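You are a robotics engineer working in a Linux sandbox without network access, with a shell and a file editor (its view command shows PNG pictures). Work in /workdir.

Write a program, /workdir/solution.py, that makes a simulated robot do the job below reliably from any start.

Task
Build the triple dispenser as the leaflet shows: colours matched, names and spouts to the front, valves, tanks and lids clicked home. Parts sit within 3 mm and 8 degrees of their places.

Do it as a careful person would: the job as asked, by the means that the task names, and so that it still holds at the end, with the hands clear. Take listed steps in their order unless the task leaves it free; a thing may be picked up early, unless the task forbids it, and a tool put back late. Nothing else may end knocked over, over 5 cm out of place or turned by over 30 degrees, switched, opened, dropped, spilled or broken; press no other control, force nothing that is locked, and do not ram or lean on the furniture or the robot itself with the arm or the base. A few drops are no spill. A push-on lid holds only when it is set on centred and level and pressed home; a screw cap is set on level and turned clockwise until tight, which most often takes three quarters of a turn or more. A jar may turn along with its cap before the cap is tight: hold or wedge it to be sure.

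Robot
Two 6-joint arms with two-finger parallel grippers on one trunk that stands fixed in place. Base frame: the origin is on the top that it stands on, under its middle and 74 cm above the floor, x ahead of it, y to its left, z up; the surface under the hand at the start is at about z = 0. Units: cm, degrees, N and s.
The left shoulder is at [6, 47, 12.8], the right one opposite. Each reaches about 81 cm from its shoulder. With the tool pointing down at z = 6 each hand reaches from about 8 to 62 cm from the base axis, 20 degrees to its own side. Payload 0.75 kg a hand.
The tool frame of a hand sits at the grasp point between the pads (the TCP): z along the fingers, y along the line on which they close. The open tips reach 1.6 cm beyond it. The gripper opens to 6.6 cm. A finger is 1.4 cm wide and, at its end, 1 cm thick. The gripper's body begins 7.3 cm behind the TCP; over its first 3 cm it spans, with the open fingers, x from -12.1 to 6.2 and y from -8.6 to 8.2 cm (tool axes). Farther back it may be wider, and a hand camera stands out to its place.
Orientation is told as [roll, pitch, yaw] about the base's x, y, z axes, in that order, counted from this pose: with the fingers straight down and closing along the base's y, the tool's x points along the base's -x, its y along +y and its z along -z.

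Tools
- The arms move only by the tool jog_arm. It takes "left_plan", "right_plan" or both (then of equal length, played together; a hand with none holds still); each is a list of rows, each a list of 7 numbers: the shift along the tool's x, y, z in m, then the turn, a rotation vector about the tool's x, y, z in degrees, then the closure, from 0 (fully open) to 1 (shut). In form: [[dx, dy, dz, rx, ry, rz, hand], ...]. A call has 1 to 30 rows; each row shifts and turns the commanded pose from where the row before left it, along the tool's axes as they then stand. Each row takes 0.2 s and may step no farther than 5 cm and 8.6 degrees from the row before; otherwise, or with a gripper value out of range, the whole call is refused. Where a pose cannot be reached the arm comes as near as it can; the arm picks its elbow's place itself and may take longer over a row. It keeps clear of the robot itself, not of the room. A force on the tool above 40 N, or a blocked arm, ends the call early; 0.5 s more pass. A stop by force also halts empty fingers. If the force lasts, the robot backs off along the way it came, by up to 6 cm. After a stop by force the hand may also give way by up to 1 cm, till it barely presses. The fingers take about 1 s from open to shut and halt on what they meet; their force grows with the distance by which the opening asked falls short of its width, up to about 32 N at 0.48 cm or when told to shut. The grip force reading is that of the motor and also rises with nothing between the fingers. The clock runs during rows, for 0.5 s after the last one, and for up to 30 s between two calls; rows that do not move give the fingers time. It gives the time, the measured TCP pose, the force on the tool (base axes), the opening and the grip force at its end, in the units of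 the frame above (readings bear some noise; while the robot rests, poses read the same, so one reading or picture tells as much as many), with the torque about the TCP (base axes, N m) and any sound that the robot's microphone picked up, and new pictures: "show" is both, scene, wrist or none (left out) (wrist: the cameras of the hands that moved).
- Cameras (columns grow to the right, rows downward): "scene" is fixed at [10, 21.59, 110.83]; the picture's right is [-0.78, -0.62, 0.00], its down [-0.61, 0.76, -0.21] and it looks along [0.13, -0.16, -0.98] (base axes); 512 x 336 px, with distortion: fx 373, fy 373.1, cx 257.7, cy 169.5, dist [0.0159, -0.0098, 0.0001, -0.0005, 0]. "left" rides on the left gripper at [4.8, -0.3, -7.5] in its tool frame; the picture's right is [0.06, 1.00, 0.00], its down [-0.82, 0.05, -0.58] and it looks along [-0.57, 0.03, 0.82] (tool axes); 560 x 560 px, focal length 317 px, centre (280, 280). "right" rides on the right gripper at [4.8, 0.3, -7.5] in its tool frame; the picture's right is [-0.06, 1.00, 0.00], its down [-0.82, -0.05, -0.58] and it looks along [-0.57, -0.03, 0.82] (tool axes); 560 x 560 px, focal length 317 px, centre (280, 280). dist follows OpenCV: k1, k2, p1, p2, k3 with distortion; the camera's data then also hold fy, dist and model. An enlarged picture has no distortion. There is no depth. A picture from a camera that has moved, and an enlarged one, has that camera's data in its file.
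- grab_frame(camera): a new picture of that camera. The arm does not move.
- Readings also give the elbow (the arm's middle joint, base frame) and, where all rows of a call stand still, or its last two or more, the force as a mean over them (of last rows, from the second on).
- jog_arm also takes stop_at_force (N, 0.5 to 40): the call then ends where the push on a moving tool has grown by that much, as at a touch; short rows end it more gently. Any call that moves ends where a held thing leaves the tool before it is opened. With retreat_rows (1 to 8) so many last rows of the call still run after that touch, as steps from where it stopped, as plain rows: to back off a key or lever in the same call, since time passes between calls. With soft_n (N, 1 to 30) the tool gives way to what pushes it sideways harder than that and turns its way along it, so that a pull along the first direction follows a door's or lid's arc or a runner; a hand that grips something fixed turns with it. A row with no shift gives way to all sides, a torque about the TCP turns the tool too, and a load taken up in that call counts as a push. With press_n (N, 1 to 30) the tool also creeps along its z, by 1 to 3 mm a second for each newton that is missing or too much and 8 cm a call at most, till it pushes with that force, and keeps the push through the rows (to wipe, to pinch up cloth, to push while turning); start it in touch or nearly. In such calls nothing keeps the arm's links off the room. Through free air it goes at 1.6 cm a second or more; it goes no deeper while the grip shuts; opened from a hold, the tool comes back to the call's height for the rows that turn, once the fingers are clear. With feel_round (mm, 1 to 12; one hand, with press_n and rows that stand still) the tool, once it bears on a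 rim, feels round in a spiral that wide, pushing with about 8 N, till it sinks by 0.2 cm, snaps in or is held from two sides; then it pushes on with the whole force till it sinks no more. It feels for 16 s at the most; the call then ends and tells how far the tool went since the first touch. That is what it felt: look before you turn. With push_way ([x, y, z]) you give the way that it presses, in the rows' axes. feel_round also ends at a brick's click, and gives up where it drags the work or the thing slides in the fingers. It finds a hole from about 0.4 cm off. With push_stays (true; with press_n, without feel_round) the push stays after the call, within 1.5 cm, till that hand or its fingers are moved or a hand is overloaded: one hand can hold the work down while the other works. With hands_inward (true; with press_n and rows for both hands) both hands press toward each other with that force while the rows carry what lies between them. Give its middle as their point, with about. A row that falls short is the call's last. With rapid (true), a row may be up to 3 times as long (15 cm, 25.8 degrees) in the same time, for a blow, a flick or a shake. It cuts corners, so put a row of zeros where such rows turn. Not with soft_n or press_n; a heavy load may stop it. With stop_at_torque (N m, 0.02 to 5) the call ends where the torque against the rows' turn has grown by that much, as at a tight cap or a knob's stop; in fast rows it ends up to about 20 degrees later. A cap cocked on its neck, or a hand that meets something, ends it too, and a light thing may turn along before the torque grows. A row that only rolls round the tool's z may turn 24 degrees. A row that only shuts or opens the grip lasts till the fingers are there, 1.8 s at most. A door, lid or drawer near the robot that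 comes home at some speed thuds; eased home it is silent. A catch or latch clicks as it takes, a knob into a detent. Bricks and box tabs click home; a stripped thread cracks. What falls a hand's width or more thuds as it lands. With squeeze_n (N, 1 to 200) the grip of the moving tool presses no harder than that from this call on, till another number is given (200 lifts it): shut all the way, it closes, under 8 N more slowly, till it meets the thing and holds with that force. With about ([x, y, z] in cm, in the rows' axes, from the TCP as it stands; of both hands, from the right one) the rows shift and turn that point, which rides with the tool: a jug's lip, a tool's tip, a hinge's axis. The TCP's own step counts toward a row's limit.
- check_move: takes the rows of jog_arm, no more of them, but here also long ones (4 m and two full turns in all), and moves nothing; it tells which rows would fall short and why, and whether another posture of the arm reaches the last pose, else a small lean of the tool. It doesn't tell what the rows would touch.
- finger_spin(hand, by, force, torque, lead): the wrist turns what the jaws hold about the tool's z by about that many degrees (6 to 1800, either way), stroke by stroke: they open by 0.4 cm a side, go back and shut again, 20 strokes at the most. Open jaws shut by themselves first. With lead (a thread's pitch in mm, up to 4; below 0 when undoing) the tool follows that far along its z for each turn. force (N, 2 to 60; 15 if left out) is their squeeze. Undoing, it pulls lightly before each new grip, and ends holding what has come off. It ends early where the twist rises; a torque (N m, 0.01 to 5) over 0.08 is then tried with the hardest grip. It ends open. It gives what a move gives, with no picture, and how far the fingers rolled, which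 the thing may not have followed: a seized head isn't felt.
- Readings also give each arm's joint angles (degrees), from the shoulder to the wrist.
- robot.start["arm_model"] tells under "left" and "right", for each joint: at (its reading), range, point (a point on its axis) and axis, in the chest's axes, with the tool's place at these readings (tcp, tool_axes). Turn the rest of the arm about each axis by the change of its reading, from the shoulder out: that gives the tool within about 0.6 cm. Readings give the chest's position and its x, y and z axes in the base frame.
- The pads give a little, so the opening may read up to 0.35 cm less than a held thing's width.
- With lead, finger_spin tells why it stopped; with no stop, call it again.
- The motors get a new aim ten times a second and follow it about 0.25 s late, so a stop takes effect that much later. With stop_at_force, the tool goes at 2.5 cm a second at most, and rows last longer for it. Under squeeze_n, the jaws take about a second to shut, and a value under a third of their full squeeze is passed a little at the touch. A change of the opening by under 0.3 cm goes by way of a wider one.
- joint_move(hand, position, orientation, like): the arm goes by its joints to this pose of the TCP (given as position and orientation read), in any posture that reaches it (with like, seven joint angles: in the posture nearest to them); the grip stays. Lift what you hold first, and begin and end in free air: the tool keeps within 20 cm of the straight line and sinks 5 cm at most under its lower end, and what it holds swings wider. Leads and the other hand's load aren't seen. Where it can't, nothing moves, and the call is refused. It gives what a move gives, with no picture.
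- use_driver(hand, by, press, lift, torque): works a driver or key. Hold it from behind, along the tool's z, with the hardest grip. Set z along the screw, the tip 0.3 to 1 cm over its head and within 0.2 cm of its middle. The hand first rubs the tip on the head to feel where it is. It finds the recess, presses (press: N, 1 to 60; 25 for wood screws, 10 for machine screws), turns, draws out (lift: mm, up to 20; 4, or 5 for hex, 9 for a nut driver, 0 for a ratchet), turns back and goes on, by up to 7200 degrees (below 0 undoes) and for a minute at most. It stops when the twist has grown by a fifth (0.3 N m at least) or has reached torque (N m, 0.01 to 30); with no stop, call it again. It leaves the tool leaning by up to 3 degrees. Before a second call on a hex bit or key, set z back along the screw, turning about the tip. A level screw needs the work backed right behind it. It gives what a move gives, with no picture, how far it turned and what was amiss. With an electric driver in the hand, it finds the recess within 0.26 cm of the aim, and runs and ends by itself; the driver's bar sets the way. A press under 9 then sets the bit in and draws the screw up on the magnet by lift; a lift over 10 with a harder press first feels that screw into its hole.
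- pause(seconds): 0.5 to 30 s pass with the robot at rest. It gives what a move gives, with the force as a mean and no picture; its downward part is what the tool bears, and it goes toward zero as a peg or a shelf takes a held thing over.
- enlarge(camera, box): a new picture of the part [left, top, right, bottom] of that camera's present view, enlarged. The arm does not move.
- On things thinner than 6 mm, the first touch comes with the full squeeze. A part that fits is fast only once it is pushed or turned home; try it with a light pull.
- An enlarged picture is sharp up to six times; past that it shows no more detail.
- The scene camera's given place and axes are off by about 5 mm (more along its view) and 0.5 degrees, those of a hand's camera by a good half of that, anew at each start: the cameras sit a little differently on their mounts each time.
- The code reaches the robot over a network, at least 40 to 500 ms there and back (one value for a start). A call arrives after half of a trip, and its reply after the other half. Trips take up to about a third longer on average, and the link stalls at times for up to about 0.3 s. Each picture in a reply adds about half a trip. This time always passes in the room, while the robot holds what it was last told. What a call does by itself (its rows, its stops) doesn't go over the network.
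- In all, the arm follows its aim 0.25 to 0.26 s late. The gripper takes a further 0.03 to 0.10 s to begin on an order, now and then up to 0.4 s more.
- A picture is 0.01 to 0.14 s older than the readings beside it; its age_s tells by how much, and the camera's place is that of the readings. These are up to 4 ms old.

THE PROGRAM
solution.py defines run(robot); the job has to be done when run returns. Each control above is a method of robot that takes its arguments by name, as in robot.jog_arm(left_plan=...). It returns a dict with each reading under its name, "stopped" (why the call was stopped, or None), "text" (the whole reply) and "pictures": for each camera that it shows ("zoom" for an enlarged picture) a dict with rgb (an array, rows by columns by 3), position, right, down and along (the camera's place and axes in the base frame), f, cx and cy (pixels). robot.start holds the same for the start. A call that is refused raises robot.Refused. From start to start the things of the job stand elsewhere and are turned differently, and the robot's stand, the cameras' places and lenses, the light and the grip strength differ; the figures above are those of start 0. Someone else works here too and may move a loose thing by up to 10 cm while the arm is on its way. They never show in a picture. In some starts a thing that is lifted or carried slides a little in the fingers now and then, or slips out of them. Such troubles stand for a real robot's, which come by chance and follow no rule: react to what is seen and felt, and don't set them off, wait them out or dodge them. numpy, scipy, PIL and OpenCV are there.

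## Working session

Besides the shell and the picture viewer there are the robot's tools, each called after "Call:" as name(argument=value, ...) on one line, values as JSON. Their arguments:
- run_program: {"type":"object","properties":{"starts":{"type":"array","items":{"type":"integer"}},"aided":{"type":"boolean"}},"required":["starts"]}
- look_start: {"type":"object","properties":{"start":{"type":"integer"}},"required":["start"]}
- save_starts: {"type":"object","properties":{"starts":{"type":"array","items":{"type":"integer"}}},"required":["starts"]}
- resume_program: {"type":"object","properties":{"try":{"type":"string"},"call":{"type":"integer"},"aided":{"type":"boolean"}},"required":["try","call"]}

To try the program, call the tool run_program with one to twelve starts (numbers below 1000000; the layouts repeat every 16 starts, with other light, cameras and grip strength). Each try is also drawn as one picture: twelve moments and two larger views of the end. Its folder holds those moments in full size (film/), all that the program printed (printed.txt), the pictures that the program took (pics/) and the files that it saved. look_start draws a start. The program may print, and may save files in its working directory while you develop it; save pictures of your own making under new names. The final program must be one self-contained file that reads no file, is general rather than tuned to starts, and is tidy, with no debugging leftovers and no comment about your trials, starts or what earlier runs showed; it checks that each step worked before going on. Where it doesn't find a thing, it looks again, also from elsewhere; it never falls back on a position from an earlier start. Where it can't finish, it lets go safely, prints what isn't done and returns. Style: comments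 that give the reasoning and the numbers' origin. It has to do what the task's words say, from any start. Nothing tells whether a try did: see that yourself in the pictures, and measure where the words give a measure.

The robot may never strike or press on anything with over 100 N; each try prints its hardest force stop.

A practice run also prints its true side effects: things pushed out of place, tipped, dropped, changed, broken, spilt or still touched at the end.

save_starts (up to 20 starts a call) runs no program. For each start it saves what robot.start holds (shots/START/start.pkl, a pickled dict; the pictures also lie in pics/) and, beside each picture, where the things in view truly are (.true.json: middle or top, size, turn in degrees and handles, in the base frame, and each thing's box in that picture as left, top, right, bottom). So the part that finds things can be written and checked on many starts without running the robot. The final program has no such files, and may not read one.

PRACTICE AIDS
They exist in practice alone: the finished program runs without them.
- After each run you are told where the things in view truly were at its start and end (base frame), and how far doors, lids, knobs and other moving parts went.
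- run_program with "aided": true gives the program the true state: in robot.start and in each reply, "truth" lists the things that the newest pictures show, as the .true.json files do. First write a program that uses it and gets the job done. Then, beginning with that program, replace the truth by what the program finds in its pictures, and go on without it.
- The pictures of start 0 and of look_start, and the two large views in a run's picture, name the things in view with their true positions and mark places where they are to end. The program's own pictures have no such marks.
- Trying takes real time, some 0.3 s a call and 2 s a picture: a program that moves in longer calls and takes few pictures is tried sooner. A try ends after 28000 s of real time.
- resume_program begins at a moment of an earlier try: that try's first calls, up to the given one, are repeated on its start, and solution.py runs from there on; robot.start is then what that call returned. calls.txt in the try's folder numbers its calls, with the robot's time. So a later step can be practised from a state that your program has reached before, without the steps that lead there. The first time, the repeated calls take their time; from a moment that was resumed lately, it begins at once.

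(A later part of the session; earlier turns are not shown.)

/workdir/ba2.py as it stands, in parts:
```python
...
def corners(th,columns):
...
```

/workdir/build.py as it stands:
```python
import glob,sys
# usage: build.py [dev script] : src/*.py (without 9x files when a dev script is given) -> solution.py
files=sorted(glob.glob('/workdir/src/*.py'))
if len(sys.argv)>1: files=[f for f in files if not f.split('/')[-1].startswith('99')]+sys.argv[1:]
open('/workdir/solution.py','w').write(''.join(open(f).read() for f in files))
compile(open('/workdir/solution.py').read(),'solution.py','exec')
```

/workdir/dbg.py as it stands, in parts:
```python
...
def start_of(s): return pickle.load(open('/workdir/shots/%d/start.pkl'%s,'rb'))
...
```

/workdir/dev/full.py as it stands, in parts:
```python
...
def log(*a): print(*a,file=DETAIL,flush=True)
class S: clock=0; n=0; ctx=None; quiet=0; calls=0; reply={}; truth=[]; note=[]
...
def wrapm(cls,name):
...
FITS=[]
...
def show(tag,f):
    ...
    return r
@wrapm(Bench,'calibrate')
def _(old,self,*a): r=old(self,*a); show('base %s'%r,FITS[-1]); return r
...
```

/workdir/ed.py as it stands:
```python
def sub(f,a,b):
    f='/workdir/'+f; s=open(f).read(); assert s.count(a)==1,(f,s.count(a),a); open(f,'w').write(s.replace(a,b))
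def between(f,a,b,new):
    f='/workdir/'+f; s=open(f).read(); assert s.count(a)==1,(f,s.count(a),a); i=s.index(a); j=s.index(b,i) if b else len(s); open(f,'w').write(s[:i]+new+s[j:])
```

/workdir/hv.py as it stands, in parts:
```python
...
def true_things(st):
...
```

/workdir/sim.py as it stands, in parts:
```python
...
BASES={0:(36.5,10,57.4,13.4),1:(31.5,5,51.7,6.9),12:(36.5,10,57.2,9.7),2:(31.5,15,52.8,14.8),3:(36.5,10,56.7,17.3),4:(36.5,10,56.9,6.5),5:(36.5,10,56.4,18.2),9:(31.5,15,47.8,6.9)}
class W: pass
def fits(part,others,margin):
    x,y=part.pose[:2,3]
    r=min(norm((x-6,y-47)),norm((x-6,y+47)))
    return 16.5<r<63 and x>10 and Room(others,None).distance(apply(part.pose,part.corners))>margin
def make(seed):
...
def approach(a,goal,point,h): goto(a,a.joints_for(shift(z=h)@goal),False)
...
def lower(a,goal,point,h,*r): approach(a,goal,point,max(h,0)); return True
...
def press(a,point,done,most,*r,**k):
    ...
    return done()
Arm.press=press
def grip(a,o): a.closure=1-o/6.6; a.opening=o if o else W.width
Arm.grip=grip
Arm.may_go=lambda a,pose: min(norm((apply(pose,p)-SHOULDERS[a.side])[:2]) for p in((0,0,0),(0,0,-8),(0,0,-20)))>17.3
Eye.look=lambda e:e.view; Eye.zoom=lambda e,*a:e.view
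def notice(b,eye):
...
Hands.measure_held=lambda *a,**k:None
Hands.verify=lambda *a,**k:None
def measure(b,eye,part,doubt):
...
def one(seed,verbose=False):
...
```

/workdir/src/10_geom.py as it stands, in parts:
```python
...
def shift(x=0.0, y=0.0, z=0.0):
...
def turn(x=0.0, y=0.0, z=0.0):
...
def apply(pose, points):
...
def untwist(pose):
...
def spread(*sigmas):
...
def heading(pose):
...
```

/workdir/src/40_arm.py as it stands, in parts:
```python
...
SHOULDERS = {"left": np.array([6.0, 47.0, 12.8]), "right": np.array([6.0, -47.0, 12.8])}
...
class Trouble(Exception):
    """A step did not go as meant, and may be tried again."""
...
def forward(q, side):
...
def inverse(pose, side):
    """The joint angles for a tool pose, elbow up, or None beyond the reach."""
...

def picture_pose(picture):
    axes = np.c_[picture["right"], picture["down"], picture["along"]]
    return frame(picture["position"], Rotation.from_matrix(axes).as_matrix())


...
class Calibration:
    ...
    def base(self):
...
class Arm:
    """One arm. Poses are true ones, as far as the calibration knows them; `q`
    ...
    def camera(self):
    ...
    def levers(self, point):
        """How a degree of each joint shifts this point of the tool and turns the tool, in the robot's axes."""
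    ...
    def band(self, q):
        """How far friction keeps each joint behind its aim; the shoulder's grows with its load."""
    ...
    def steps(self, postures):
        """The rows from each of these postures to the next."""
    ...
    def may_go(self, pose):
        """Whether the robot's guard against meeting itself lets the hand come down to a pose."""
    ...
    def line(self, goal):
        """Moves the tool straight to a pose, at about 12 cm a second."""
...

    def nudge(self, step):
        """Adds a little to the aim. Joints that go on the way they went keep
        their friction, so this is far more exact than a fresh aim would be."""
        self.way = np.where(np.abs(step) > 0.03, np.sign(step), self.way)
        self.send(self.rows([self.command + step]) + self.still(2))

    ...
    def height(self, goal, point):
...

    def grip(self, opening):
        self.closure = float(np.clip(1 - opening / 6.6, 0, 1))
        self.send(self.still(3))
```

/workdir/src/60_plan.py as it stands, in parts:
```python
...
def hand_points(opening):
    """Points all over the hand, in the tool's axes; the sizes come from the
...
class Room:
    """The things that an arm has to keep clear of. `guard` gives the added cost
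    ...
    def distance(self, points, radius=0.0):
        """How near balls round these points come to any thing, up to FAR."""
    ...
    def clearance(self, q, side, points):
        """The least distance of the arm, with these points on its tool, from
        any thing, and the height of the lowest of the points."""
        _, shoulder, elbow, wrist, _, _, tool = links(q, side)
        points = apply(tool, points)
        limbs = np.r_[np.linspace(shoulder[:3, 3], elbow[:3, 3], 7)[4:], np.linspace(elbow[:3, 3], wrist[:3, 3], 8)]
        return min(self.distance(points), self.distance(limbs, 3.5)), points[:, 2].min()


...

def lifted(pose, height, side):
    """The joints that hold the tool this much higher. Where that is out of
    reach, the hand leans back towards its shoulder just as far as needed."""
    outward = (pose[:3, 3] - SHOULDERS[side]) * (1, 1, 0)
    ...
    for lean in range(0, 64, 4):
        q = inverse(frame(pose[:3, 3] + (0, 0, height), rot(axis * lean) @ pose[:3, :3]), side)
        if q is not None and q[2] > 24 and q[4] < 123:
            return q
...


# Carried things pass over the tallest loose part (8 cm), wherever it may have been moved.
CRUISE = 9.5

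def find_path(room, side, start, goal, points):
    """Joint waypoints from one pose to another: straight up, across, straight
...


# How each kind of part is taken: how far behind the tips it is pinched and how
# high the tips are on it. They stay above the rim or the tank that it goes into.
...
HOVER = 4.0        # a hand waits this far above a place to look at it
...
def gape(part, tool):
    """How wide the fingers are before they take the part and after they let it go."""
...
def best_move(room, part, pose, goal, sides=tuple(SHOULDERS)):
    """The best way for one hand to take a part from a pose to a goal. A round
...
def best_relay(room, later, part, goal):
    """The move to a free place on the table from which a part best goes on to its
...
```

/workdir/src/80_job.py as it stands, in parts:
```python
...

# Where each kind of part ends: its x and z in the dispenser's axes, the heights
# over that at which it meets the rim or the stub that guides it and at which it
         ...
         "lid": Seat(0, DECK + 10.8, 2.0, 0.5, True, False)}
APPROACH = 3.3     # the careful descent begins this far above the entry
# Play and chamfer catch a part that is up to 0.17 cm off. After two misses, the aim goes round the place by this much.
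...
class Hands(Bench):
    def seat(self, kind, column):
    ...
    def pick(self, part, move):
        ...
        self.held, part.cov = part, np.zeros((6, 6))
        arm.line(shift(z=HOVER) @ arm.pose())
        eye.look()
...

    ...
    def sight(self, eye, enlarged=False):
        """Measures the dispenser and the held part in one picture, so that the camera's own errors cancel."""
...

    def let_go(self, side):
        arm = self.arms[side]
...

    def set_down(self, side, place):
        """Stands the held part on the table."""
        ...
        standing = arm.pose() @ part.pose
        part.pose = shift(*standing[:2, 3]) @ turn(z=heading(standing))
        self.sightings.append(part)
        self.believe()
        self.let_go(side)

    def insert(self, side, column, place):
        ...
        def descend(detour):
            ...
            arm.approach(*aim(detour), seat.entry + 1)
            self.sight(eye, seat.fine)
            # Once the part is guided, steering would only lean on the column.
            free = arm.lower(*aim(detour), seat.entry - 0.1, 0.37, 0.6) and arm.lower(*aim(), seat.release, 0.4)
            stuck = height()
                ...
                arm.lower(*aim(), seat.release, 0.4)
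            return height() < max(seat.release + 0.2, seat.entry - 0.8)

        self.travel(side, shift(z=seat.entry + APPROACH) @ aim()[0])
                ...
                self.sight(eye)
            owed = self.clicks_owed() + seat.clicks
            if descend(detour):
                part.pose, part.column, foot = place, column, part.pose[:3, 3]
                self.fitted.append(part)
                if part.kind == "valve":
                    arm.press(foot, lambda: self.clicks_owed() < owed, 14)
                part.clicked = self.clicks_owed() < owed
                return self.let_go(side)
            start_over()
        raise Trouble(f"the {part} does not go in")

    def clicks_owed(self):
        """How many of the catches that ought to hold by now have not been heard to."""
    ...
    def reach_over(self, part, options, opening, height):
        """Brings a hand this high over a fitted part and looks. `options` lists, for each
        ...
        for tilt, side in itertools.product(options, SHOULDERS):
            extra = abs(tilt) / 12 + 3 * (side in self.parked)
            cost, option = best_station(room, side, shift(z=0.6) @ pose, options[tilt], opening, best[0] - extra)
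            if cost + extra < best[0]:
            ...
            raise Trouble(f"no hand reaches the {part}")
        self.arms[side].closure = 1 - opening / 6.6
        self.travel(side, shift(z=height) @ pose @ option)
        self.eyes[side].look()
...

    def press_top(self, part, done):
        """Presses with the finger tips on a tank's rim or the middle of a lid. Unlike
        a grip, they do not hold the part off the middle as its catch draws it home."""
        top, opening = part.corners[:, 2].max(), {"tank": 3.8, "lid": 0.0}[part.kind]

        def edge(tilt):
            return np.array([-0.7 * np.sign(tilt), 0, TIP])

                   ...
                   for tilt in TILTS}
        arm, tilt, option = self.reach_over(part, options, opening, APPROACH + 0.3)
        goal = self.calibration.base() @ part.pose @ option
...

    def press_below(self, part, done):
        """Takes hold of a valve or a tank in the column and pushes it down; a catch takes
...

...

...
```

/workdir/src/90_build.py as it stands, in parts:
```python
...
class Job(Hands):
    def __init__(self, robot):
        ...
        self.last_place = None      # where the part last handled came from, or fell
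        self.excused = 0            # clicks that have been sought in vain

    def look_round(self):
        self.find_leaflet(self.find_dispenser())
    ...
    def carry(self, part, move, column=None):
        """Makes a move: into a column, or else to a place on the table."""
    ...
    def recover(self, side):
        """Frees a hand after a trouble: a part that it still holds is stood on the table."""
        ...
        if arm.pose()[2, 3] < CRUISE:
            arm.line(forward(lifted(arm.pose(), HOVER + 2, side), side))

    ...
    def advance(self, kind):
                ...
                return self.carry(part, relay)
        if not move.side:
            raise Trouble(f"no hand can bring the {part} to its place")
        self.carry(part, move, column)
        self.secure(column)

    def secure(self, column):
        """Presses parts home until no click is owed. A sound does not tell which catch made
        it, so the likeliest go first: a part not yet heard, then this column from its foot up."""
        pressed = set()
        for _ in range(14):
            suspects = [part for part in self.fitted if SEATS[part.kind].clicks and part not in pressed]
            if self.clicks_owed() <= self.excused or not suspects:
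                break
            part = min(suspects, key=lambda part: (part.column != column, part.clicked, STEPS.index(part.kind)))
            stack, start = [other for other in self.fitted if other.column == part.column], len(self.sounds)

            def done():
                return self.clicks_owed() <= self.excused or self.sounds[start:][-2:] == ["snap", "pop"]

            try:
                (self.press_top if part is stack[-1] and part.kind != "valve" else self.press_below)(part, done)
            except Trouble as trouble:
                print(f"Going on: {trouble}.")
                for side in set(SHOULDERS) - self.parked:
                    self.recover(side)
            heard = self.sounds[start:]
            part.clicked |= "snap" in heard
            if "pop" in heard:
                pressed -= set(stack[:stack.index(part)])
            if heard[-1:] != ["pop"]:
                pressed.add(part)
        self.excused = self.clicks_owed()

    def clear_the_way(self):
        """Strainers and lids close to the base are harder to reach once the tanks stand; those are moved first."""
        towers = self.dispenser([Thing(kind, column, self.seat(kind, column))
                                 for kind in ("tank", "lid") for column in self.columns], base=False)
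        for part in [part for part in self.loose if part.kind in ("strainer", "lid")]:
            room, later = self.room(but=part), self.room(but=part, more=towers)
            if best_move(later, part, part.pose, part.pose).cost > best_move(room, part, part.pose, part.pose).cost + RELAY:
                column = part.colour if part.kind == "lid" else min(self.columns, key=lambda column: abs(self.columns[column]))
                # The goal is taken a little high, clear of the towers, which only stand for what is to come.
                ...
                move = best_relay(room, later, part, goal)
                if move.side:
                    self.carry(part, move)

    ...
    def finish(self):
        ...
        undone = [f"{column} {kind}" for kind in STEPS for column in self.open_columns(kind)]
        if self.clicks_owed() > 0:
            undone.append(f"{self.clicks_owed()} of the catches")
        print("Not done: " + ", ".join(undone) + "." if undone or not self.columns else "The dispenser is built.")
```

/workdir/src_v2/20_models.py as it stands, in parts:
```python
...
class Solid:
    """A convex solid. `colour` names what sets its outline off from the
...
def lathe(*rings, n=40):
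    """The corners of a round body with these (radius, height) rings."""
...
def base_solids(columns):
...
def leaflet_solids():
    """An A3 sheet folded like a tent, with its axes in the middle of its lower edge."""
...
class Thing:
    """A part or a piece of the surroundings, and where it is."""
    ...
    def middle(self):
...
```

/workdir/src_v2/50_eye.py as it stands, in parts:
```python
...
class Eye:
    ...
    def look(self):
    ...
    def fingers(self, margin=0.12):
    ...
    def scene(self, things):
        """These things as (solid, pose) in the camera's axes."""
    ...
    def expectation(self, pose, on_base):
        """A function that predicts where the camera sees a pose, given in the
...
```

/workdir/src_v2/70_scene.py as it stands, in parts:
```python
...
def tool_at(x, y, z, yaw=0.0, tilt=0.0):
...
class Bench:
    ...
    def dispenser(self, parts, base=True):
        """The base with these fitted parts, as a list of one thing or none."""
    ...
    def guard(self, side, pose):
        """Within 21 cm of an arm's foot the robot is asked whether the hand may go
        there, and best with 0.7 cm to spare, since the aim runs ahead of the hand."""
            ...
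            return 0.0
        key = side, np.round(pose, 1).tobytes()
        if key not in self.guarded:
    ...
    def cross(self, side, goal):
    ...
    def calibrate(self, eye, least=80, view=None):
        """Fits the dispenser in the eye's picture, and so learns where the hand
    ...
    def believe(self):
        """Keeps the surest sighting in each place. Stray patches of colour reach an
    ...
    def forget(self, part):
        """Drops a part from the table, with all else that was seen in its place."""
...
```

View /workdir/v/m.png

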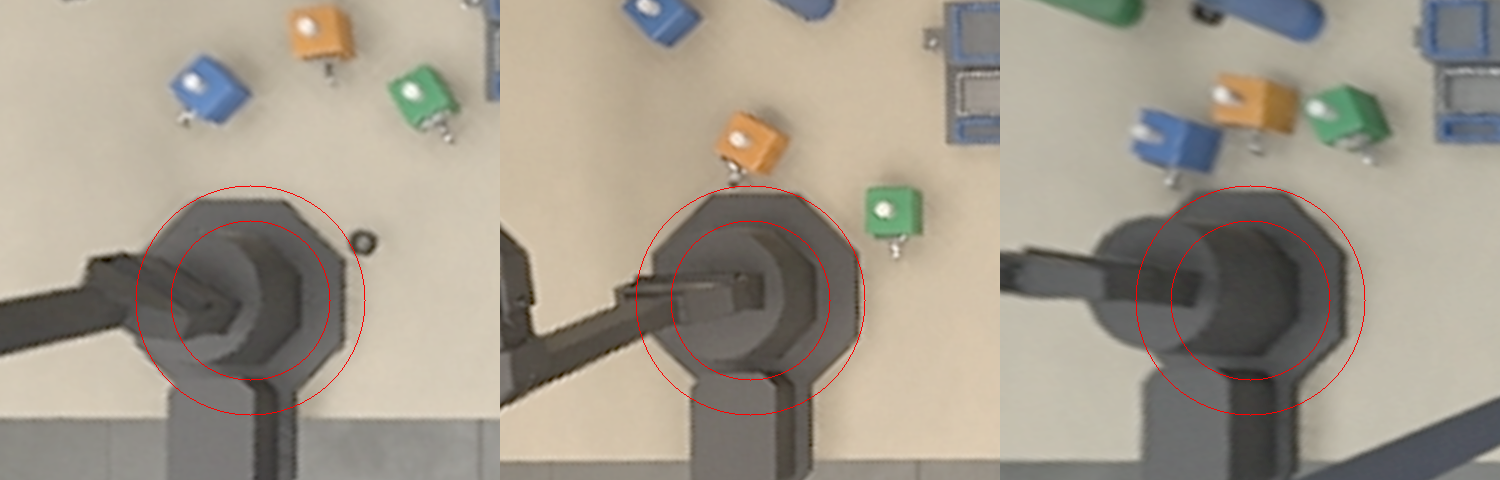

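```bash
cd /workdir; cat > t.py <<'E'
from sim import *
for st in range(16):
    s=start_of(st); print(st,s['chest position'],s['arm_model']['left']['point'][1],np.round(s['pictures']['scene']['position']),end=' | ')
E
python3 t.py; cat > dev/e20.py <<'E'

import pickle
def run(robot):
    job=Job(robot); arm=job.arms['left']; rng=np.random.default_rng(1); out=[]
    job.cross('left',tool_at(30,47,15))
    while len(out)<900:
        r=rng.uniform(12,21); b=rng.uniform(-75,45); yaw=rng.uniform(0,360); tilt=rng.choice(np.r_[TILTS,-48,48]); z=rng.uniform(1.7,4)
        pose=shift(6,47,0)@turn(z=b)@shift(r,0,z)@turn(z=yaw)@turn(y=tilt)@DOWN
        q=inverse(pose,'left'); q4=inverse(shift(z=4)@pose,'left')
        if q is None or q4 is None or abs(q[3])>150 or abs(q[5])>172 or q[2]>176 or abs(q[0])>130 or np.abs(q-q4).max()>40: continue
        rows=arm.steps([*np.linspace(arm.command,q4,5),q])
        try: t=robot.check_move(left_plan=rows)['text']
        except robot.Refused as e: continue
        out.append((r,b,yaw,tilt,z,q,t))
    pickle.dump(out,open('guard.pkl','wb')); print(sum("robot's body" in o[-1] for o in out))
E
python3 build.py dev/e20.py
```

```text
0 [-0.0, -0.0, 12.79] [6.0, 47.0, 0.0] [ 10.  22. 111.] | 1 [0.0, -0.01, 12.81] [6.0, 47.0, 0.0] [ -5. -11. 111.] | 2 [-0.0, 0.01, 12.81] [6.0, 47.0, 0.0] [ -1.  -0. 111.] | 3 [-0.0, 0.01, 12.82] [6.0, 47.0, 0.0] [-11. -76. 107.] | 4 [-0.02, 0.0, 12.79] [6.0, 47.0, 0.0] [-89. 115. 104.] | 5 [0.0, -0.0, 12.8] [6.0, 47.0, 0.0] [ -0.  30. 110.] | 6 [0.0, -0.01, 12.81] [6.0, 47.0, 0.0] [ -6.  -0. 142.] | 7 [-0.0, -0.01, 12.79] [6.0, 47.0, 0.0] [ -5. -51.  94.] | 8 [-0.0, 0.02, 12.8] [6.0, 47.0, 0.0] [  0.   2. 118.] | 9 [0.0, 0.0, 12.81] [6.0, 47.0, 0.0] [-12.  -6. 113.] | 10 [0.01, -0.0, 12.82] [6.0, 47.0, 0.0] [-11.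  -3. 140.] | 11 [-0.01, -0.0, 12.81] [6.0, 47.0, 0.0] [-17.  -6. 151.] | 12 [0.0, 0.0, 12.79] [6.0, 47.0, 0.0] [  4.   3. 114.] | 13 [-0.01, 0.01, 12.81] [6.0, 47.0, 0.0] [ -2. -21. 144.] | 14 [-0.01, -0.01, 12.78] [6.0, 47.0, 0.0] [ -1. -18. 117.] | 15 [-0.0, -0.01, 12.8] [6.0, 47.0, 0.0] [  4.  -6. 116.] | 
```

Call:
run_program(starts=[14], aided=true)

```text
start 14: the program ran to its end; ended at 357 s after 901 calls; force stops 0; side effects: none; picture: runs/034_start14/film.png
truly, at the start (base frame, cm): name plate middle [15.1, -24.1, 1.2], turned -147.0 degrees; rubber seal middle [40.6, 28.3, 0.5], turned -116.0 degrees; strainer middle [46.2, 16.9, 1.5], turned 22.0 degrees; name plate middle [42.3, -16.9, 1.2], turned 66.0 degrees; rubber seal middle [11.9, 35.0, 0.5], turned -78.0 degrees; strainer middle [57.7, -28.2, 1.5], turned -150.0 degrees; name plate middle [44.9, 2.1, 1.2], turned -71.0 degrees; rubber seal middle [58.1, 47.8, 0.5], turned 65.0 degrees; strainer middle [19.5, -5.0, 1.5], turned -97.0 degrees; dosing valve middle [25.8, 50.2, 2.6], turned -136.0 degrees; dispenser tank middle [42.0, 37.5, 4.0], turned -177.0 degrees; tank lid middle [43.5, -36.8, 1.2], turned 82.0 degrees; dosing valve middle [24.8, 27.8, 2.6], turned -59.0 degrees; dispenser tank middle [46.9, 47.7, 4.0], turned -87.0 degrees; tank lid middle [35.2, -13.8, 1.2], turned 34.0 degrees; dosing valve middle [30.8, 38.3, 2.6], turned -82.0 degrees
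truly, at the end (base frame, cm): name plate middle [15.1, -24.1, 1.2], turned -147.0 degrees; rubber seal middle [40.6, 28.3, 0.5], turned -116.0 degrees; strainer middle [46.2, 16.9, 1.5], turned 22.0 degrees; name plate middle [42.3, -16.9, 1.2], turned 66.0 degrees; rubber seal middle [11.9, 35.0, 0.5], turned -78.0 degrees; strainer middle [57.7, -28.2, 1.5], turned -150.0 degrees; name plate middle [44.9, 2.1, 1.2], turned -71.0 degrees; rubber seal middle [58.1, 47.8, 0.5], turned 65.0 degrees; strainer middle [19.5, -5.0, 1.5], turned -97.0 degrees; dosing valve middle [25.8, 50.2, 2.6], turned -136.0 degrees; dispenser tank middle [42.0, 37.5, 4.0], turned -177.0 degrees; tank lid middle [43.5, -36.8, 1.2], turned 82.0 degrees; dosing valve middle [24.8, 27.8, 2.6], turned -59.0 degrees; dispenser tank middle [46.9, 47.7, 4.0], turned -87.0 degrees; tank lid middle [35.2, -13.8, 1.2], turned 34.0 degrees; dosing valve middle [30.8, 38.3, 2.6], turned -82.0 degrees
527
```

```bash
cd /workdir; cat > t.py <<'E'
from sim import *
D=pickle.load(open('runs/034_start14/guard.pkl','rb'))
C=collections.Counter(re.sub(r'[-\d.]+','#',d[-1])[:230] for d in D)
for t,n in C.most_common(5): print(n,repr(t))
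body=np.array(["robot's body" in d[-1] for d in D]); ok=np.array(['short' not in d[-1] or 'none' in d[-1][:60] for d in D])
print(body.sum(),ok.sum())
R=np.array([d[0] for d in D]); 
def feats(d):
    T=forward(d[5],'left'); out=(T[:3,3]-SHOULDERS['left'])*(1,1,0); out/=norm(out)
    return np.degrees(np.arcsin(-T[:3,2]@out)), np.degrees(np.arccos(np.clip(T[:3,0]@out/norm(T[:2,0]),-1,1)))
F=np.array([feats(d) for d in D])
for lo in range(12,21):
    k=(R>=lo)&(R<lo+1); print(lo,(~body[k]).sum(),k.sum(),' '.join('%d/%d'%tuple(f) for f in sorted(map(tuple,F[k&~body]))[:14]) if lo<17 else '')
E
python3 t.py
```

```text
373 'every row is in reach'
172 "left hand would fall short: row #, # (row #: the arm would meet the robot's body; short by # cm and # degrees; no clear posture reaches the last pose from here)"
156 "left hand would fall short: row # (row #: the arm would meet the robot's body; short by # cm and # degrees; no clear posture reaches the last pose from here; it does with the tool turned by [#, #, #] degrees about the base axes)"
89 "left hand would fall short: row #, #, # (row #: the arm would meet the robot's body; short by # cm and # degrees; no clear posture reaches the last pose from here)"
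89 "left hand would fall short: row #, # (row #: the arm would meet the robot's body; short by # cm and # degrees; no clear posture reaches the last pose from here; it does with the tool turned by [#, #, #] degrees about the base axes"
527 373
12 1 109 23/177
13 5 92 0/174 15/164 24/38 29/158 31/167
14 12 99 -7/162 0/171 7/159 14/24 19/34 22/19 23/165 23/174 26/33 39/171 46/167 47/179
15 26 99 -7/177 0/160 0/173 0/162 0/9 7/27 7/167 13/149 14/27 15/163 15/170 18/119 18/126 18/38
16 39 103 -7/171 -7/164 0/153 0/37 0/173 0/20 0/169 0/10 5/135 6/36 7/26 7/17 11/134 11/73
17 66 98 
18 61 89 
19 73 100 
20 90 111 
```

```bash
cd /workdir; cat > t.py <<'E'
from sim import *
from scipy.optimize import differential_evolution
D=pickle.load(open('runs/034_start14/guard.pkl','rb'))
body=np.array(["robot's body" in d[-1] for d in D])
HP=hand_points(6.6); zs=np.array([0,2,4,7,10,13,16,20])
def feat(T):
    P=np.r_[apply(T,HP),apply(shift(z=4)@T,HP)]-(6,47,0); r=norm(P[:,:2],axis=1)
    return [r[(P[:,2]>=a-(9 if a==0 else 0))&(P[:,2]<b)].min(initial=30) for a,b in zip(zs,zs[1:])]
F=np.array([feat(forward(d[5],'left')) for d in D])
res=differential_evolution(lambda x:((F<x).any(1)!=body).sum(),[(0,16)]*7,seed=1,popsize=30,tol=0,maxiter=300)
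print(res.x,res.fun, ((F<res.x).any(1)&~body).sum())
for i in range(7): print(zs[i],np.sort(F[~body,i])[:5])
for d,f,b in zip(D,F,body):
    if not b and d[0]<14.3: print(np.round(d[:5],1),d[5].round(),f.round(1))
E
python3 t.py
```

```text
[11.48 10.89 11.29  8.88  3.87  0.67  3.48] 39.0 20
0 [10.29 11.46 11.56 11.62 11.64]
2 [10.6  10.73 11.3  11.31 11.64]
4 [10.27 10.29 10.32 10.4  10.73]
7 [6.45 6.72 6.75 6.86 7.25]
10 [2.5  4.09 4.88 5.07 6.21]
13 [2.5  4.03 4.09 4.72 4.84]
16 [2.5  4.03 4.09 4.58 4.62]
[ 13.9 -58.5 354.1   0.    1.7] [-58. -26. 160.   0.  46.   6.] [12.9 12.7 10.9  7.5  7.5  7.5 10.3]
[ 12.8 -49.8 357.   24.    3.7] [-51. -11. 147.   1.  68.   1.] [13.1 11.8 11.8 12.  11.1 10.1 10.1]
[ 13.8 -62.5 141.7 -32.    2. ] [ -79.   -2.  145.   12.   67. -166.] [10.3 10.6 10.3 10.9 10.6  9.1  7.9]
[ 14.3 -47.7 354.8  24.    3.8] [-50.  -9. 144.   1.  69.   2.] [30.  13.1 13.1 13.2 12.5 11.5 11.5]
[14.  35.  15.9 16.   3.7] [ 40. -16. 149.  -4.  63.  -9.] [13.7 12.3 12.3 11.6  9.8 10.1  9.8]
[ 14.2  11.1 199.4 -24.    2.1] [ 18.  -6. 146.  -6.  64. 171.] [12.2 12.4 12.2 12.6 12.3  6.3  6.3]
[ 13.1  16.7 338.4  32.    3.4] [  7.  -4. 144.   7.  72.   8.] [11.9 10.7 10.7 11.1 11.3 11.9 11.3]
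[13.9 42.4 12.9 32.   2.3] [ 48.  -0. 142.  -4.  70.  -5.] [12.1 12.5 12.1 12.7 12.2 12.2 12.8]
```

```bash
cd /workdir; cat > e.py <<'E'
from ed import *
between('src/70_scene.py','        """Within 21 cm of an arm','        key = side','''        """Close to an arm's foot the robot is asked whether the hand may go there,
        and best with 0.7 cm to spare, since the aim runs ahead of the hand."""
        towards = (SHOULDERS[side] - pose[:3, 3]) * (1, 1, 0)
        points = apply(pose, hand_points(6.6))
        if norm(points[points[:, 2] < 12, :2] - SHOULDERS[side][:2], axis=1).min(initial=np.inf) > 14:
            return 0.0
''')
between('sim.py','Arm.may_go=','Eye.look=','''def may_go(a,pose):
    HP=hand_points(6.6); P=np.r_[apply(pose,HP),apply(shift(z=4)@pose,HP)]-SHOULDERS[a.side]*(1,1,0); r=norm(P[:,:2],axis=1)
    return not (((P[:,2]<7)&(r<11.2))|((P[:,2]<10)&(r<8.9))).any()
Arm.may_go=may_go
''')
sub('sim.py','class W: pass','''def guess(st):
    T=[Thing(k,'blue',P) for k,P in true_things(st)]; pts=np.concatenate([apply(t.pose,t.corners) for t in T]); best=[]
    for bx in(31.5,36.5):
        for by in (0,5,10,15):
            g=Room([Thing('b',None,shift(bx,by),base_solids(dict(zip(COLOURS,(8.5,0,-8.5)))))],None).distance(pts)
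            for lx in (16,18,20,22):
                for ly in (0,-5,5,-9,9): best.append((min(g,2)+min(1.5,Room([Thing('l',None,shift(bx+lx,by+ly),leaflet_solids())],None).distance(pts))-.01*lx-.001*abs(ly),bx,by,bx+lx,by+ly))
    return max(best)[1:]
if os.path.exists('bases.pkl'): BASES=pickle.load(open('bases.pkl','rb'))
else:
    for st in range(16): BASES.setdefault(st,guess(st))
    pickle.dump(BASES,open('bases.pkl','wb'))
class W: pass''')
sub('sim.py','16.5<r<63','15<r<63')
E
python3 e.py; python3 sim.py "[]"; (python3 sim.py "range(0,16,2)" & python3 sim.py "range(1,16,2)" ; wait) | sort -n
```

```text
0 [36. 10.] moves 6 max 5.7 cpu 15 no hand can bring the blue valve to its place. x7 GIVE UP no hand can bring the blue valve to its place Not done: blue valve, blue seal, green seal, orange seal, bl 
1 [32.  5.] moves 20 max 5.2 cpu 44  
2 [32. 15.] moves 20 max 5.8 cpu 59  
3 [36. 10.] moves 7 max 6.9 cpu 17 no hand can bring the green valve to its place. x6 GIVE UP no hand can bring the green valve to its place Not done: green valve, blue seal, green seal, orange seal, b 
4 [36. 10.] moves 20 max 5.3 cpu 43  
5 [36. 10.] moves 20 max 8.2 cpu 56  
6 [36.  0.] moves 22 max 7.3 cpu 27  
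7 [32. 15.] moves 22 max 5.8 cpu 32  
8 [36.  0.] moves 21 max 5.0 cpu 29  
9 [32. 15.] moves 21 max 5.8 cpu 30  
10 [36.  5.] moves 20 max 7.0 cpu 30  
11 [36. 10.] moves 22 max 5.8 cpu 35  
12 [36. 10.] moves 20 max 5.8 cpu 37  
13 [36. 10.] moves 23 max 5.8 cpu 43  
14 [36. 10.] moves 21 max 5.8 cpu 36  
15 [32. 15.] moves 20 max 6.2 cpu 32  
```

```bash
cd /workdir; cat > t.py <<'E'
from sim import *
for st in (0,3):
    b=make(st); print(st,[(str(p),p.pose[:2,3].round(),round(heading(p.pose))) for p in b.loose if p.kind in('valve','tank')])
    for p in [p for p in b.loose if p.kind=='valve']:
        room=b.room(but=p); m=best_move(room,p,p.pose,p.pose); print(p,m.cost,m.tilt)
        if m.cost>5:
            for o in b.loose:
                if o is not p and norm(o.middle()-p.middle())<14: print('   near',o,apply(inv(p.pose),o.pose[:3,3]))
E
python3 t.py
```

```text
0 [('orange valve', array([30., 50.]), 162), ('green tank', array([40., 32.]), -2), ('green valve', array([32., 30.]), -5), ('orange tank', array([52., 42.]), -81), ('blue valve', array([42., 40.]), -6), ('blue tank', array([45., 48.]), 67)]
orange valve 0.027959377854267352 0
green valve 0.03399161132155097 0
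blue valve inf None
   near seal [-9.3  -0.44  0.  ]
   near green tank [-0.65 -8.08  0.  ]
   near green valve [ -8.61 -10.84   0.  ]
   near orange tank [9.64 3.06 0.  ]
   near blue tank [1.94 7.88 0.  ]
3 [('blue valve', array([21., 39.]), 26), ('orange tank', array([48., 38.]), -14), ('orange valve', array([30., 29.]), 18), ('green tank', array([35., 55.]), -8), ('green valve', array([37., 42.]), 16), ('blue tank', array([45., 27.]), -14)]
blue valve 1.4629266767854727 16
orange valve 0.12503852581243888 0
green valve 0.028014524333238398 0
```

```bash
cd /workdir; cat > e.py <<'E'
from ed import *
# --- arm
sub('src/40_arm.py','''    def grip(self, opening):''','''    def tap(self, point, done, most):
        """The same for a point as high as the shoulder. There the shoulder alone moves it
        straight down, and up again, so that no other joint can slip and drag it sideways."""
        shoulder = np.eye(6)[1]
        for _ in range(16):
            if done() or self.force > self.drag + most:
                break
            self.nudge(shoulder * min(0.1 / -self.levers(point)[2, 1], 0.14))
        self.nudge(-shoulder * (2 * self.band(self.q)[1] + 2.0))

    def grip(self, opening):''')
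# --- seats
between('src/80_job.py','# Where each kind of part ends','APPROACH =','''# Where each kind of part ends: its x and z in the dispenser's axes; the heights over
# that at which it meets the rim or the stub that guides it, below which it counts
# as in (heights read up to 0.4 too high) and at which it is let go; whether it
# clicks home, and whether it needs an enlarged picture. The parts high on a column
# are let go early: 2 N sideways up there would lever the valve out of its catch.
Seat = collections.namedtuple("Seat", "x z entry inside release clicks fine")
SEATS = {"plate": Seat(SLOT_X, FLOOR, SLOT_RIM, 0.5, 0.08, False, True),
         "valve": Seat(0, DECK, SOCKET_RIM, 0.35, 0.15, True, True),
         "seal": Seat(0, DECK + 3.6, 1.6, 0.8, 0.12, False, True),
         "tank": Seat(0, DECK + 3.6, 0.75, 0.5, 0.25, True, False),
         "strainer": Seat(0, DECK + 9.8, 1.8, 1.6, 1.25, False, False),
         "lid": Seat(0, DECK + 10.8, 2.0, 1.2, 0.5, True, False)}
# How far apart the finger tips are to press on a part: on its rim, or shut on its middle.
TIPS_APART = {"plate": 0.0, "seal": 1.7, "tank": 3.8, "strainer": 3.8, "lid": 0.0}
''')
sub('src/80_job.py','''            return height() < max(seat.release + 0.2, seat.entry - 0.8)
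''','''            return height() < seat.inside or self.sounds.count("snap") > snaps
''')
sub('src/80_job.py','''            self.sight(eye, seat.fine)
''','''            self.sight(eye, seat.fine)
            snaps = self.sounds.count("snap")
''')
sub('src/80_job.py','''                part.pose, part.column, foot = place, column, part.pose[:3, 3]
                self.fitted.append(part)
''','''                part.column, foot = column, part.pose[:3, 3]
''')
sub('src/80_job.py','''                    arm.press(foot, lambda: self.clicks_owed() < owed, 14)
                part.clicked = self.clicks_owed() < owed
                return self.let_go(side)
''','''                    arm.press(foot, lambda: self.clicks_owed() < owed, 14)
                part.clicked = self.clicks_owed() < owed
                return self.let_go(side, place, self.fitted)
''')
sub('src/80_job.py','''            owed = self.clicks_owed() + seat.clicks
''','''            owed = self.clicks_owed()
''')
between('src/80_job.py','    def let_go(self, side):','    def set_down','''    def let_go(self, side, pose, among):
        """Opens the hand and lifts it. The part is then at this pose, and one of that list."""
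        arm, part = self.arms[side], self.held
        opening = gape(part, inv(part.pose))
        self.held, part.pose = None, pose
        part.failures.clear()
        among.append(part)
        self.believe()
        arm.grip(opening)
        arm.rise(HOVER)

''')
sub('src/80_job.py','''        part.pose = shift(*standing[:2, 3]) @ turn(z=heading(standing))
        self.sightings.append(part)
        self.believe()
        self.let_go(side)
''','''        self.let_go(side, shift(*standing[:2, 3]) @ turn(z=heading(standing)), self.sightings)
''')
sub('src/80_job.py','''        part.failures.clear()
''','')
sub('src/90_build.py','''        self.let_go(side)
''','''        self.let_go(side, arm.pose() @ part.pose, self.sightings)
''')
sub('src/90_build.py','arm.line(forward(lifted(arm.pose(), HOVER + 2, side), side))','arm.rise(HOVER + 2)')
sub('src/80_job.py','arm.line(shift(z=HOVER) @ arm.pose())','arm.rise(HOVER)')
sub('src/40_arm.py','''    def nudge(self, step):''','''    def rise(self, height):
        q = lifted(self.pose(), height, self.side)
        if q is None:
            raise Trouble(f"the {self.side} hand cannot go up")
        self.line(forward(q, self.side))

    def nudge(self, step):''')
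s=open('src/60_plan.py').read(); i=s.index('def lifted('); j=s.index('# Carried things pass')
open('src/60_plan.py','w').write(s[:i]+s[j:])
sub('src/40_arm.py','def picture_pose(',s[i:j].replace('q[2] > 24 and q[4] < 123','q[2] > 24 and q[4] < 123 and abs(q[5]) < 171')+'def picture_pose(')
sub('src/80_job.py','''            extra = abs(tilt) / 12 + 3 * (side in self.parked)
''','''            extra = abs(tilt) / 12 + 3 * (side in self.parked) + 1.5 * part.failures[side, tilt]
''')
sub('src/80_job.py','''        self.arms[side].closure = 1 - opening / 6.6
''','''        part.failures[side, tilt] += 1      # until it is heard to click
        self.arms[side].closure = 1 - opening / 6.6
''')
between('src/80_job.py','    def press_top(','        def edge','''    def press_top(self, part, done):
        """Presses on a part with the finger tips. Unlike a grip, they do
        not hold it off the middle as its catch draws it home."""
        top = part.corners[:, 2].max()

''')
between('src/80_job.py','        arm, tilt, option = self.reach_over(part, options, opening','    def press_below','''        arm, tilt, option = self.reach_over(part, options, TIPS_APART[part.kind], APPROACH + 0.3)
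        goal = self.calibration.base() @ part.pose @ option
        arm.approach(goal, edge(tilt), 1.6)
        arm.lower(goal, edge(tilt), 0.5, 0.37, 0.4)
        arm.tap(edge(tilt), done, 9 if SEATS[part.kind].clicks else 3)
        arm.rise(HOVER - 1)
        return self.eyes[arm.side]

    def seated(self, eye, part):
        """Looks whether a part that does not click lies in its place. Gives how far it is
        off, in shares of the 3 mm and 8 degrees allowed, or None if it is not there at all."""
        eye.look()
        self.calibrate(eye, 40)
        others = eye.scene(self.loose + self.dispenser([other for other in self.fitted if other is not part])) + eye.fingers()
        fit = eye.fit(part.solids, eye.expectation(part.pose, True), spread(0.1, 0.1, 0.4, 4, 4, 2), others)
        if fit.seen > 25 and fit.support < 0.3:
            return None
        # What the picture leaves in doubt is not held against the part.
        off = np.abs(untwist(inv(inv(eye.arm.camera()) @ self.calibration.base() @ part.pose) @ fit.pose))
        return ((off - np.sqrt(np.diag(fit.cov))) / (0.3, 0.3, 0.3, 8, 8, 8)).max()

''')
between('src/90_build.py','        if not move.side:\n            raise Trouble(f"no hand can bring','    def clear_the_way','''        if not move.side:
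            return self.make_room(part)
        self.carry(part, move, column)
        if not SEATS[kind].clicks:
            self.settle(self.eyes[move.side], part)
        self.secure(column)

    def goal_for(self, part):
        """Roughly where a part is to go; one that fits any column stands for the middle one."""
        column = min(self.columns, key=lambda column: abs(self.columns[column])) if part.kind in PLAIN else part.colour
        return self.calibration.base() @ self.seat(part.kind, column)

    def make_room(self, part):
        """Stands a neighbour elsewhere that keeps the hand from a part."""
        def distance(other):
            return norm((other.middle() - part.middle())[:2]) - other.corners[:, 2].max() / 2

        keep_free = Thing("space", None, part.pose, [Solid(lathe((6, 0), (6, 0.6), n=12))])
        for other in sorted((other for other in self.loose if other is not part and other.relays < 3), key=distance):
            if distance(other) < 10:
                move = best_relay(self.room(but=other), self.room(but=other, more=[keep_free]), other, self.goal_for(other))
                if move.side:
                    return self.carry(other, move)
        # Perhaps it was seen amiss; it will be looked for afresh.
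        self.last_place = part.middle()
        self.forget(part)
        raise Trouble(f"no hand can bring the {part} to its place")

    def settle(self, eye, part):
        """Checks a part that has no catch, and taps it if it has not dropped home."""
        off = self.seated(eye, part)
        if off is not None and off > 1:
            off = self.seated(self.press_top(part, lambda: False), part)
        if off is None:
            self.fitted.remove(part)
            self.last_place = apply(self.calibration.base(), part.pose[:3, 3])
            raise Trouble(f"the {part} has not stayed in its place")
        if off > 1:
            self.askew.append(part)

    def secure(self, column):
        """Presses parts home until no click is owed. A sound does not tell which catch made it, so the
        likeliest go first: a part not yet heard, then the valves, which let go most easily, then the rest."""
        tries = collections.Counter()

        def rank(part):
            here = part.column == column
            return part.clicked * (3 - 2 * here if part.kind == "valve" else 5.4 - 0.3 * here) + 1.5 * tries[part]

        for _ in range(16):
            part = min((part for part in self.fitted if SEATS[part.kind].clicks), key=rank, default=None)
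            if self.clicks_owed() <= self.excused or rank(part) > 5.4:
                break
            stack = [other for other in self.fitted if other.column == part.column and other.kind != "plate"]
            start = len(self.sounds)

            def done():
                return self.clicks_owed() <= self.excused or "snap" in self.sounds[start:]

            try:
                (self.press_top if part is stack[-1] and part.kind != "valve" else self.press_below)(part, done)
            except Trouble as trouble:
                print(f"Going on: {trouble}.")
                for side in set(SHOULDERS) - self.parked:
                    self.recover(side)
            tries[part] += 1
            if "snap" in self.sounds[start:]:
                part.clicked = True
                part.failures.clear()
            if "pop" in self.sounds[start:]:
                column, tries[stack[0]] = part.column, 0
        self.excused = self.clicks_owed()

''')
between('src/90_build.py','                column = part.colour if part.kind == "lid"','                if move.side:\n                    self.carry(part, move)','''                # The goal is taken high, clear of the towers, which only stand for what is to come.
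                move = best_relay(room, later, part, shift(z=4) @ self.goal_for(part))
''')
sub('src/90_build.py','''        self.excused = 0            # clicks that have been sought in vain
''','''        self.excused = 0            # clicks that have been sought in vain
        self.askew = []             # fitted parts that do not look right
''')
sub('src/90_build.py','''        if self.clicks_owed() > 0:
''','''        undone += [f"{part.column} {part.kind} (askew)" for part in self.askew]
        if self.clicks_owed() > 0:
''')
sub('sim.py','Arm.press=press','Arm.press=Arm.tap=press')
sub('sim.py','Hands.verify=lambda *a,**k:None','Hands.seated=lambda *a,**k:0')
sub('dev/full.py',"@wrapm(Bench,'calibrate')","""@wrapm(Arm,'tap')
def _(old,self,p,d,most): log('  tap',most); old(self,p,d,most); log('  tapped')
@wrapm(Hands,'seated')
def _(old,self,eye,part):
    r=old(self,eye,part); show('seated %s'%r,FITS[-1])
    if r is None or r>.6: S.lines[-1]+=' seat=%s'%(r and round(r,1))
    return r
@wrapm(Bench,'calibrate')""")
E
python3 e.py; python3 build.py dev/full.py; (python3 sim.py "[0]+list(range(20,36,2))" & python3 sim.py "[3]+list(range(21,36,2))" ; wait) | sort -n
```

```text
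0 [36. 10.] moves 23 max 5.8 cpu 68  
3 [36. 10.] moves 22 max 6.9 cpu 71  
20 [36.  5.] moves 21 max 9.4 cpu 57  
21 [32. 15.] moves 19 max 5.7 cpu 51  
22 [36.  5.] moves 22 max 5.8 cpu 45  
23 [32. 10.] moves 21 max 5.3 cpu 44  
24 [32.  5.] moves 19 max 5.3 cpu 45  
25 [36.  0.] moves 20 max 4.6 cpu 44  
26 [36.  5.] moves 19 max 6.3 cpu 46  
27 [32. 10.] moves 21 max 5.5 cpu 59  
28 [36. 15.] moves 11 max 4.9 cpu 15 there is no clear way. x5 GIVE UP there is no clear way Not done: blue plate, blue valve, green valve, orange valve, 
29 [36.  0.] moves 18 max 5.6 cpu 47  
30 [32.  0.] moves 20 max 4.7 cpu 54  
31 [36. 15.] moves 23 max 5.8 cpu 66  
32 [36.  0.] moves 20 max 4.7 cpu 51  
33 [36.  5.] moves 23 max 5.8 cpu 61  
34 [32.  0.] moves 21 max 4.4 cpu 49  
35 [32.  5.] moves 20 max 5.3 cpu 44  
```

```bash
cd /workdir; cat > t.py <<'E'
import sim
from sim import *
import dbg
old=dbg.find_path
def fp(room,side,start,goal,points):
    r=old(room,side,start,goal,points)
    if r is None:
        for pose in (start,goal):
            q=inverse(pose,side); L=[]
            for h in np.arange(0,32,3):
                u=lifted(pose,h,side)
                if u is None: break
                L.append('%.1f/%.0f'%room.clearance(u,side,points))
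            print(side,pose[:3,3].round(),q.round() if q is not None else q,' '.join(L),file=sys.stderr)
    return r
dbg.find_path=fp
one(int(sys.argv[1]),True)
E
python3 t.py 28 2>&1 | cut -c1-400
```

```text
left [12. -6. 12.] [-81.  39.  52.  -8.  90. -82.] 3.2/10 3.4/13 3.5/16 3.2/19 2.9/21 2.9/24 2.8/27 2.6/29 2.6/32 2.4/35 2.4/38
left [ 11. -11.  12.] [-84.  48.  37.  -3.  88.  21.] 1.5/10 1.7/13 1.3/16 0.9/19 0.6/22 0.3/25 -0.4/27 -0.4/30 -0.4/33 -0.6/36 -0.7/39
left [12. -6. 12.] [-81.  39.  52.  -8.  90. -82.] 3.2/10 3.4/13 3.5/16 3.2/19 2.9/21 2.9/24 2.8/27 2.6/29 2.6/32 2.4/35 2.4/38
left [ 11. -11.  12.] [-84.  48.  37.  -3.  88.  21.] 1.5/10 1.7/13 1.3/16 0.9/19 0.6/22 0.3/25 -0.4/27 -0.4/30 -0.4/33 -0.6/36 -0.7/39
left [12. -6. 12.] [-81.  39.  52.  -8.  90. -82.] 3.2/10 3.4/13 3.5/16 3.2/19 2.9/21 2.9/24 2.8/27 2.6/29 2.6/32 2.4/35 2.4/38
left [ 11. -11.  12.] [-83.  39.  54.  -6.  72.  24.] 0.7/10 0.9/13 1.1/16 1.2/19 0.9/22 0.5/25 0.0/28 0.0/31 0.0/33 -0.3/36 -0.2/39
left [12. -6. 12.] [-81.  39.  52.  -8.  90. -82.] 3.2/10 3.4/13 3.5/16 3.2/19 2.9/21 2.9/24 2.8/27 2.6/29 2.6/32 2.4/35 2.4/38
left [ 11. -11.  12.] [ -84.   48.   37.   -3.   88. -159.] 1.5/10 1.7/13 1.3/16 0.9/19 0.6/22 0.3/25 -0.4/27 -0.4/30 -0.4/33 -0.6/36 -0.7/38
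left [12. -6. 12.] [-81.  39.  52.  -8.  90. -82.] 3.2/10 3.4/13 3.5/16 3.2/19 2.9/21 2.9/24 2.8/27 2.6/29 2.6/32 2.4/35 2.4/38
left [ 11. -11.  12.] [-84.  48.  37.  -3.  88.  21.] 1.5/10 1.7/13 1.3/16 0.9/19 0.6/22 0.3/25 -0.4/27 -0.4/30 -0.4/33 -0.6/36 -0.7/39
left [12. -6. 12.] [-81.  39.  52.  -8.  90. -82.] 3.2/10 3.4/13 3.5/16 3.2/19 2.9/21 2.9/24 2.8/27 2.6/29 2.6/32 2.4/35 2.4/38
left [ 11. -11.  12.] [ -83.   39.   54.   -6.   72. -156.] 0.7/10 0.9/13 1.1/16 1.2/19 0.9/22 0.5/25 0.0/28 0.0/31 0.0/33 -0.3/36 -0.2/38
28 [36. 15.] moves 11 max 4.9 cpu 7 there is no clear way. x5 GIVE UP there is no clear way Not done: blue plate, blue valve, green valve, orange valve, 
    o.pla(52,-26)r-8 0.8; g.pla(25,-5)l0 0.3; b.pla(49,-11)r0 4.9>(18,2); b.pla(18,1)l0 0.0; b.pla(12,-6)l8e 2.9; b.pla(11,-12)l-8 1.4; b.pla(11,-12)l-8 2.9; b.pla(11,-12)l-16 3.9; b.pla(11,-12)l8 3.9; b.pla(11,-12)l-8 4.4; b.pla(11,-12)l16 4.7
```

```bash
cd /workdir; cat > e.py <<'E'
from ed import *
between('src/60_plan.py','def find_path(','# How each kind of part is taken','''def ladder(room, side, pose, points):
    """The postures that lift the tool from a pose in steps of 1.5 cm, as far as
    there is room, each with the height of the tool's lowest point."""
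    rungs, needed = [], None
    for height in np.arange(0, 32, 1.5):
        q = lifted(pose, height, side)
        if q is None or (rungs and np.abs(q - rungs[-1][0]).max() > 40):
            break
        gap, lowest = room.clearance(q, side, points)
        needed = needed if rungs else min(gap - 0.25, 0.6)
        if gap < needed:
            break
        rungs.append((q, lowest))
    return rungs


def passable(room, side, postures, points, strict):
    """Whether the way through these postures keeps 1.8 cm from everything. Unless
    `strict`, it may begin and end with less, if that grows quickly from there."""
    way = np.concatenate([np.linspace(a, b, int(np.abs(b - a) @ (0.5, 0.5, 0.4, 0.2, 0.2, 0.1)) + 2)
                          for a, b in zip(postures, postures[1:])])
    needed = np.tile((1.8, CRUISE - 1), (len(way), 1))
    for k in () if strict else (0, len(way) - 1):
        growth = np.outer(np.abs(np.arange(len(way)) - k) - 2, (0.12, 0.3))
        needed = np.minimum(needed, room.clearance(way[k], side, points) + growth)
    return all((room.clearance(q, side, points) > least).all() for q, least in zip(way, needed))


# Shoulder, elbow, forearm roll and wrist of two high postures, 30 and 20 cm out.
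DRAWN_IN = (-14, 88, 0, 105), (-36, 104, 0, 110)


def find_path(room, side, start, goal, points):
    """Joint waypoints from one pose to another: straight up, across, straight down. The crossing
    is at the lowest height that leaves room all round; failing that, the arm draws in to turn."""
    ladders = [ladder(room, side, pose, points) for pose in (start, goal)]
    if not all(ladders):
        return None
    for drawn, strict, level in itertools.product((None, *DRAWN_IN), (True, False), np.arange(CRUISE, 34, 2.0)):
        tops = [next((k for k, (_, lowest) in enumerate(rungs) if lowest >= level), len(rungs) - 1) for rungs in ladders]
        up, down = ([q for q, _ in rungs[:top + 1]] for rungs, top in zip(ladders, tops))
        between = [np.r_[q[0], drawn, q[5]] for q in (up[-1], down[-1])] if drawn else []
        if passable(room, side, [up[-1], *between, down[-1]], points, strict):
            return up[:0:-2][::-1] + between + down[:0:-2] + down[:1]
    return None


''')
sub('src/60_plan.py','return min(self.distance(points), self.distance(limbs, 3.5)), points[:, 2].min()','return np.array([min(self.distance(points), self.distance(limbs, 3.5)), points[:, 2].min()])')
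E
python3 e.py; python3 - <<'E'
from dbg import *
for d in DRAWN_IN: print(forward(np.r_[0,d,0],'left')[:3,2:].T)
E
python3 build.py dev/full.py; (python3 sim.py "range(28,52,2)" & python3 sim.py "range(37,56,2)" ; wait) | sort -n
```

```text
[[ 0.02  0.   -1.  ]
 [33.75 47.   31.66]]
[[ 0.03  0.   -1.  ]
 [21.73 47.   31.88]]
Still running in the background as job /tmp/bash_jobs.1000/7242241bea9a (pid 1876).
```

```bash
cd /workdir; cat /tmp/bash_jobs.1000/7242241bea9a/stdout | tail -22; sed -i 's/two high postures, 30 and 20 cm out/two high postures, 28 and 16 cm out/' src/60_plan.py; python3 build.py dev/full.py
```

```text
28 [36. 15.] moves 23 max 5.8 cpu 58  
30 [32.  0.] moves 20 max 4.7 cpu 55  
32 [36.  0.] moves 20 max 4.7 cpu 52  
34 [32.  0.] moves 21 max 4.4 cpu 52  
36 [32.  0.] moves 20 max 4.5 cpu 50  
37 [32. 10.] moves 21 max 5.3 cpu 56 Trying another spot: there is no clear way. x3 there is no clear way. 
38 [32.  5.] moves 19 max 5.2 cpu 43  
39 [36. 10.] moves 21 max 5.3 cpu 59  
40 [36. 10.] moves 19 max 8.0 cpu 56  
41 [36. 15.] moves 23 max 5.8 cpu 70  
42 [32. 15.] moves 21 max 5.2 cpu 37  
43 [36. 10.] moves 21 max 5.8 cpu 69  
44 [36.  0.] moves 21 max 4.6 cpu 48  
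45 [36. 10.] moves 8 max 7.8 cpu 44 no hand can bring the blue valve to its place. no valve is to be seen. x6 GIVE UP no valve is to be seen Not done: blue valve, blue seal, green seal, orange seal, bl 
46 [36. 15.] moves 22 max 6.1 cpu 70  
47 [32. 10.] moves 22 max 5.8 cpu 60  
48 [32.  5.] moves 5 max 2.1 cpu 28 no hand can bring the green valve to its place. no valve is to be seen. x6 GIVE UP no valve is to be seen Not done: green valve, blue seal, green seal, orange seal, b 
49 [32.  5.] moves 20 max 5.3 cpu 50  
50 [36. 15.] moves 20 max 5.8 cpu 35  
51 [32. 15.] moves 23 max 6.2 cpu 61  
53 [36.  0.] moves 21 max 6.8 cpu 49  
55 [36. 15.] moves 21 max 5.8 cpu 52  
```

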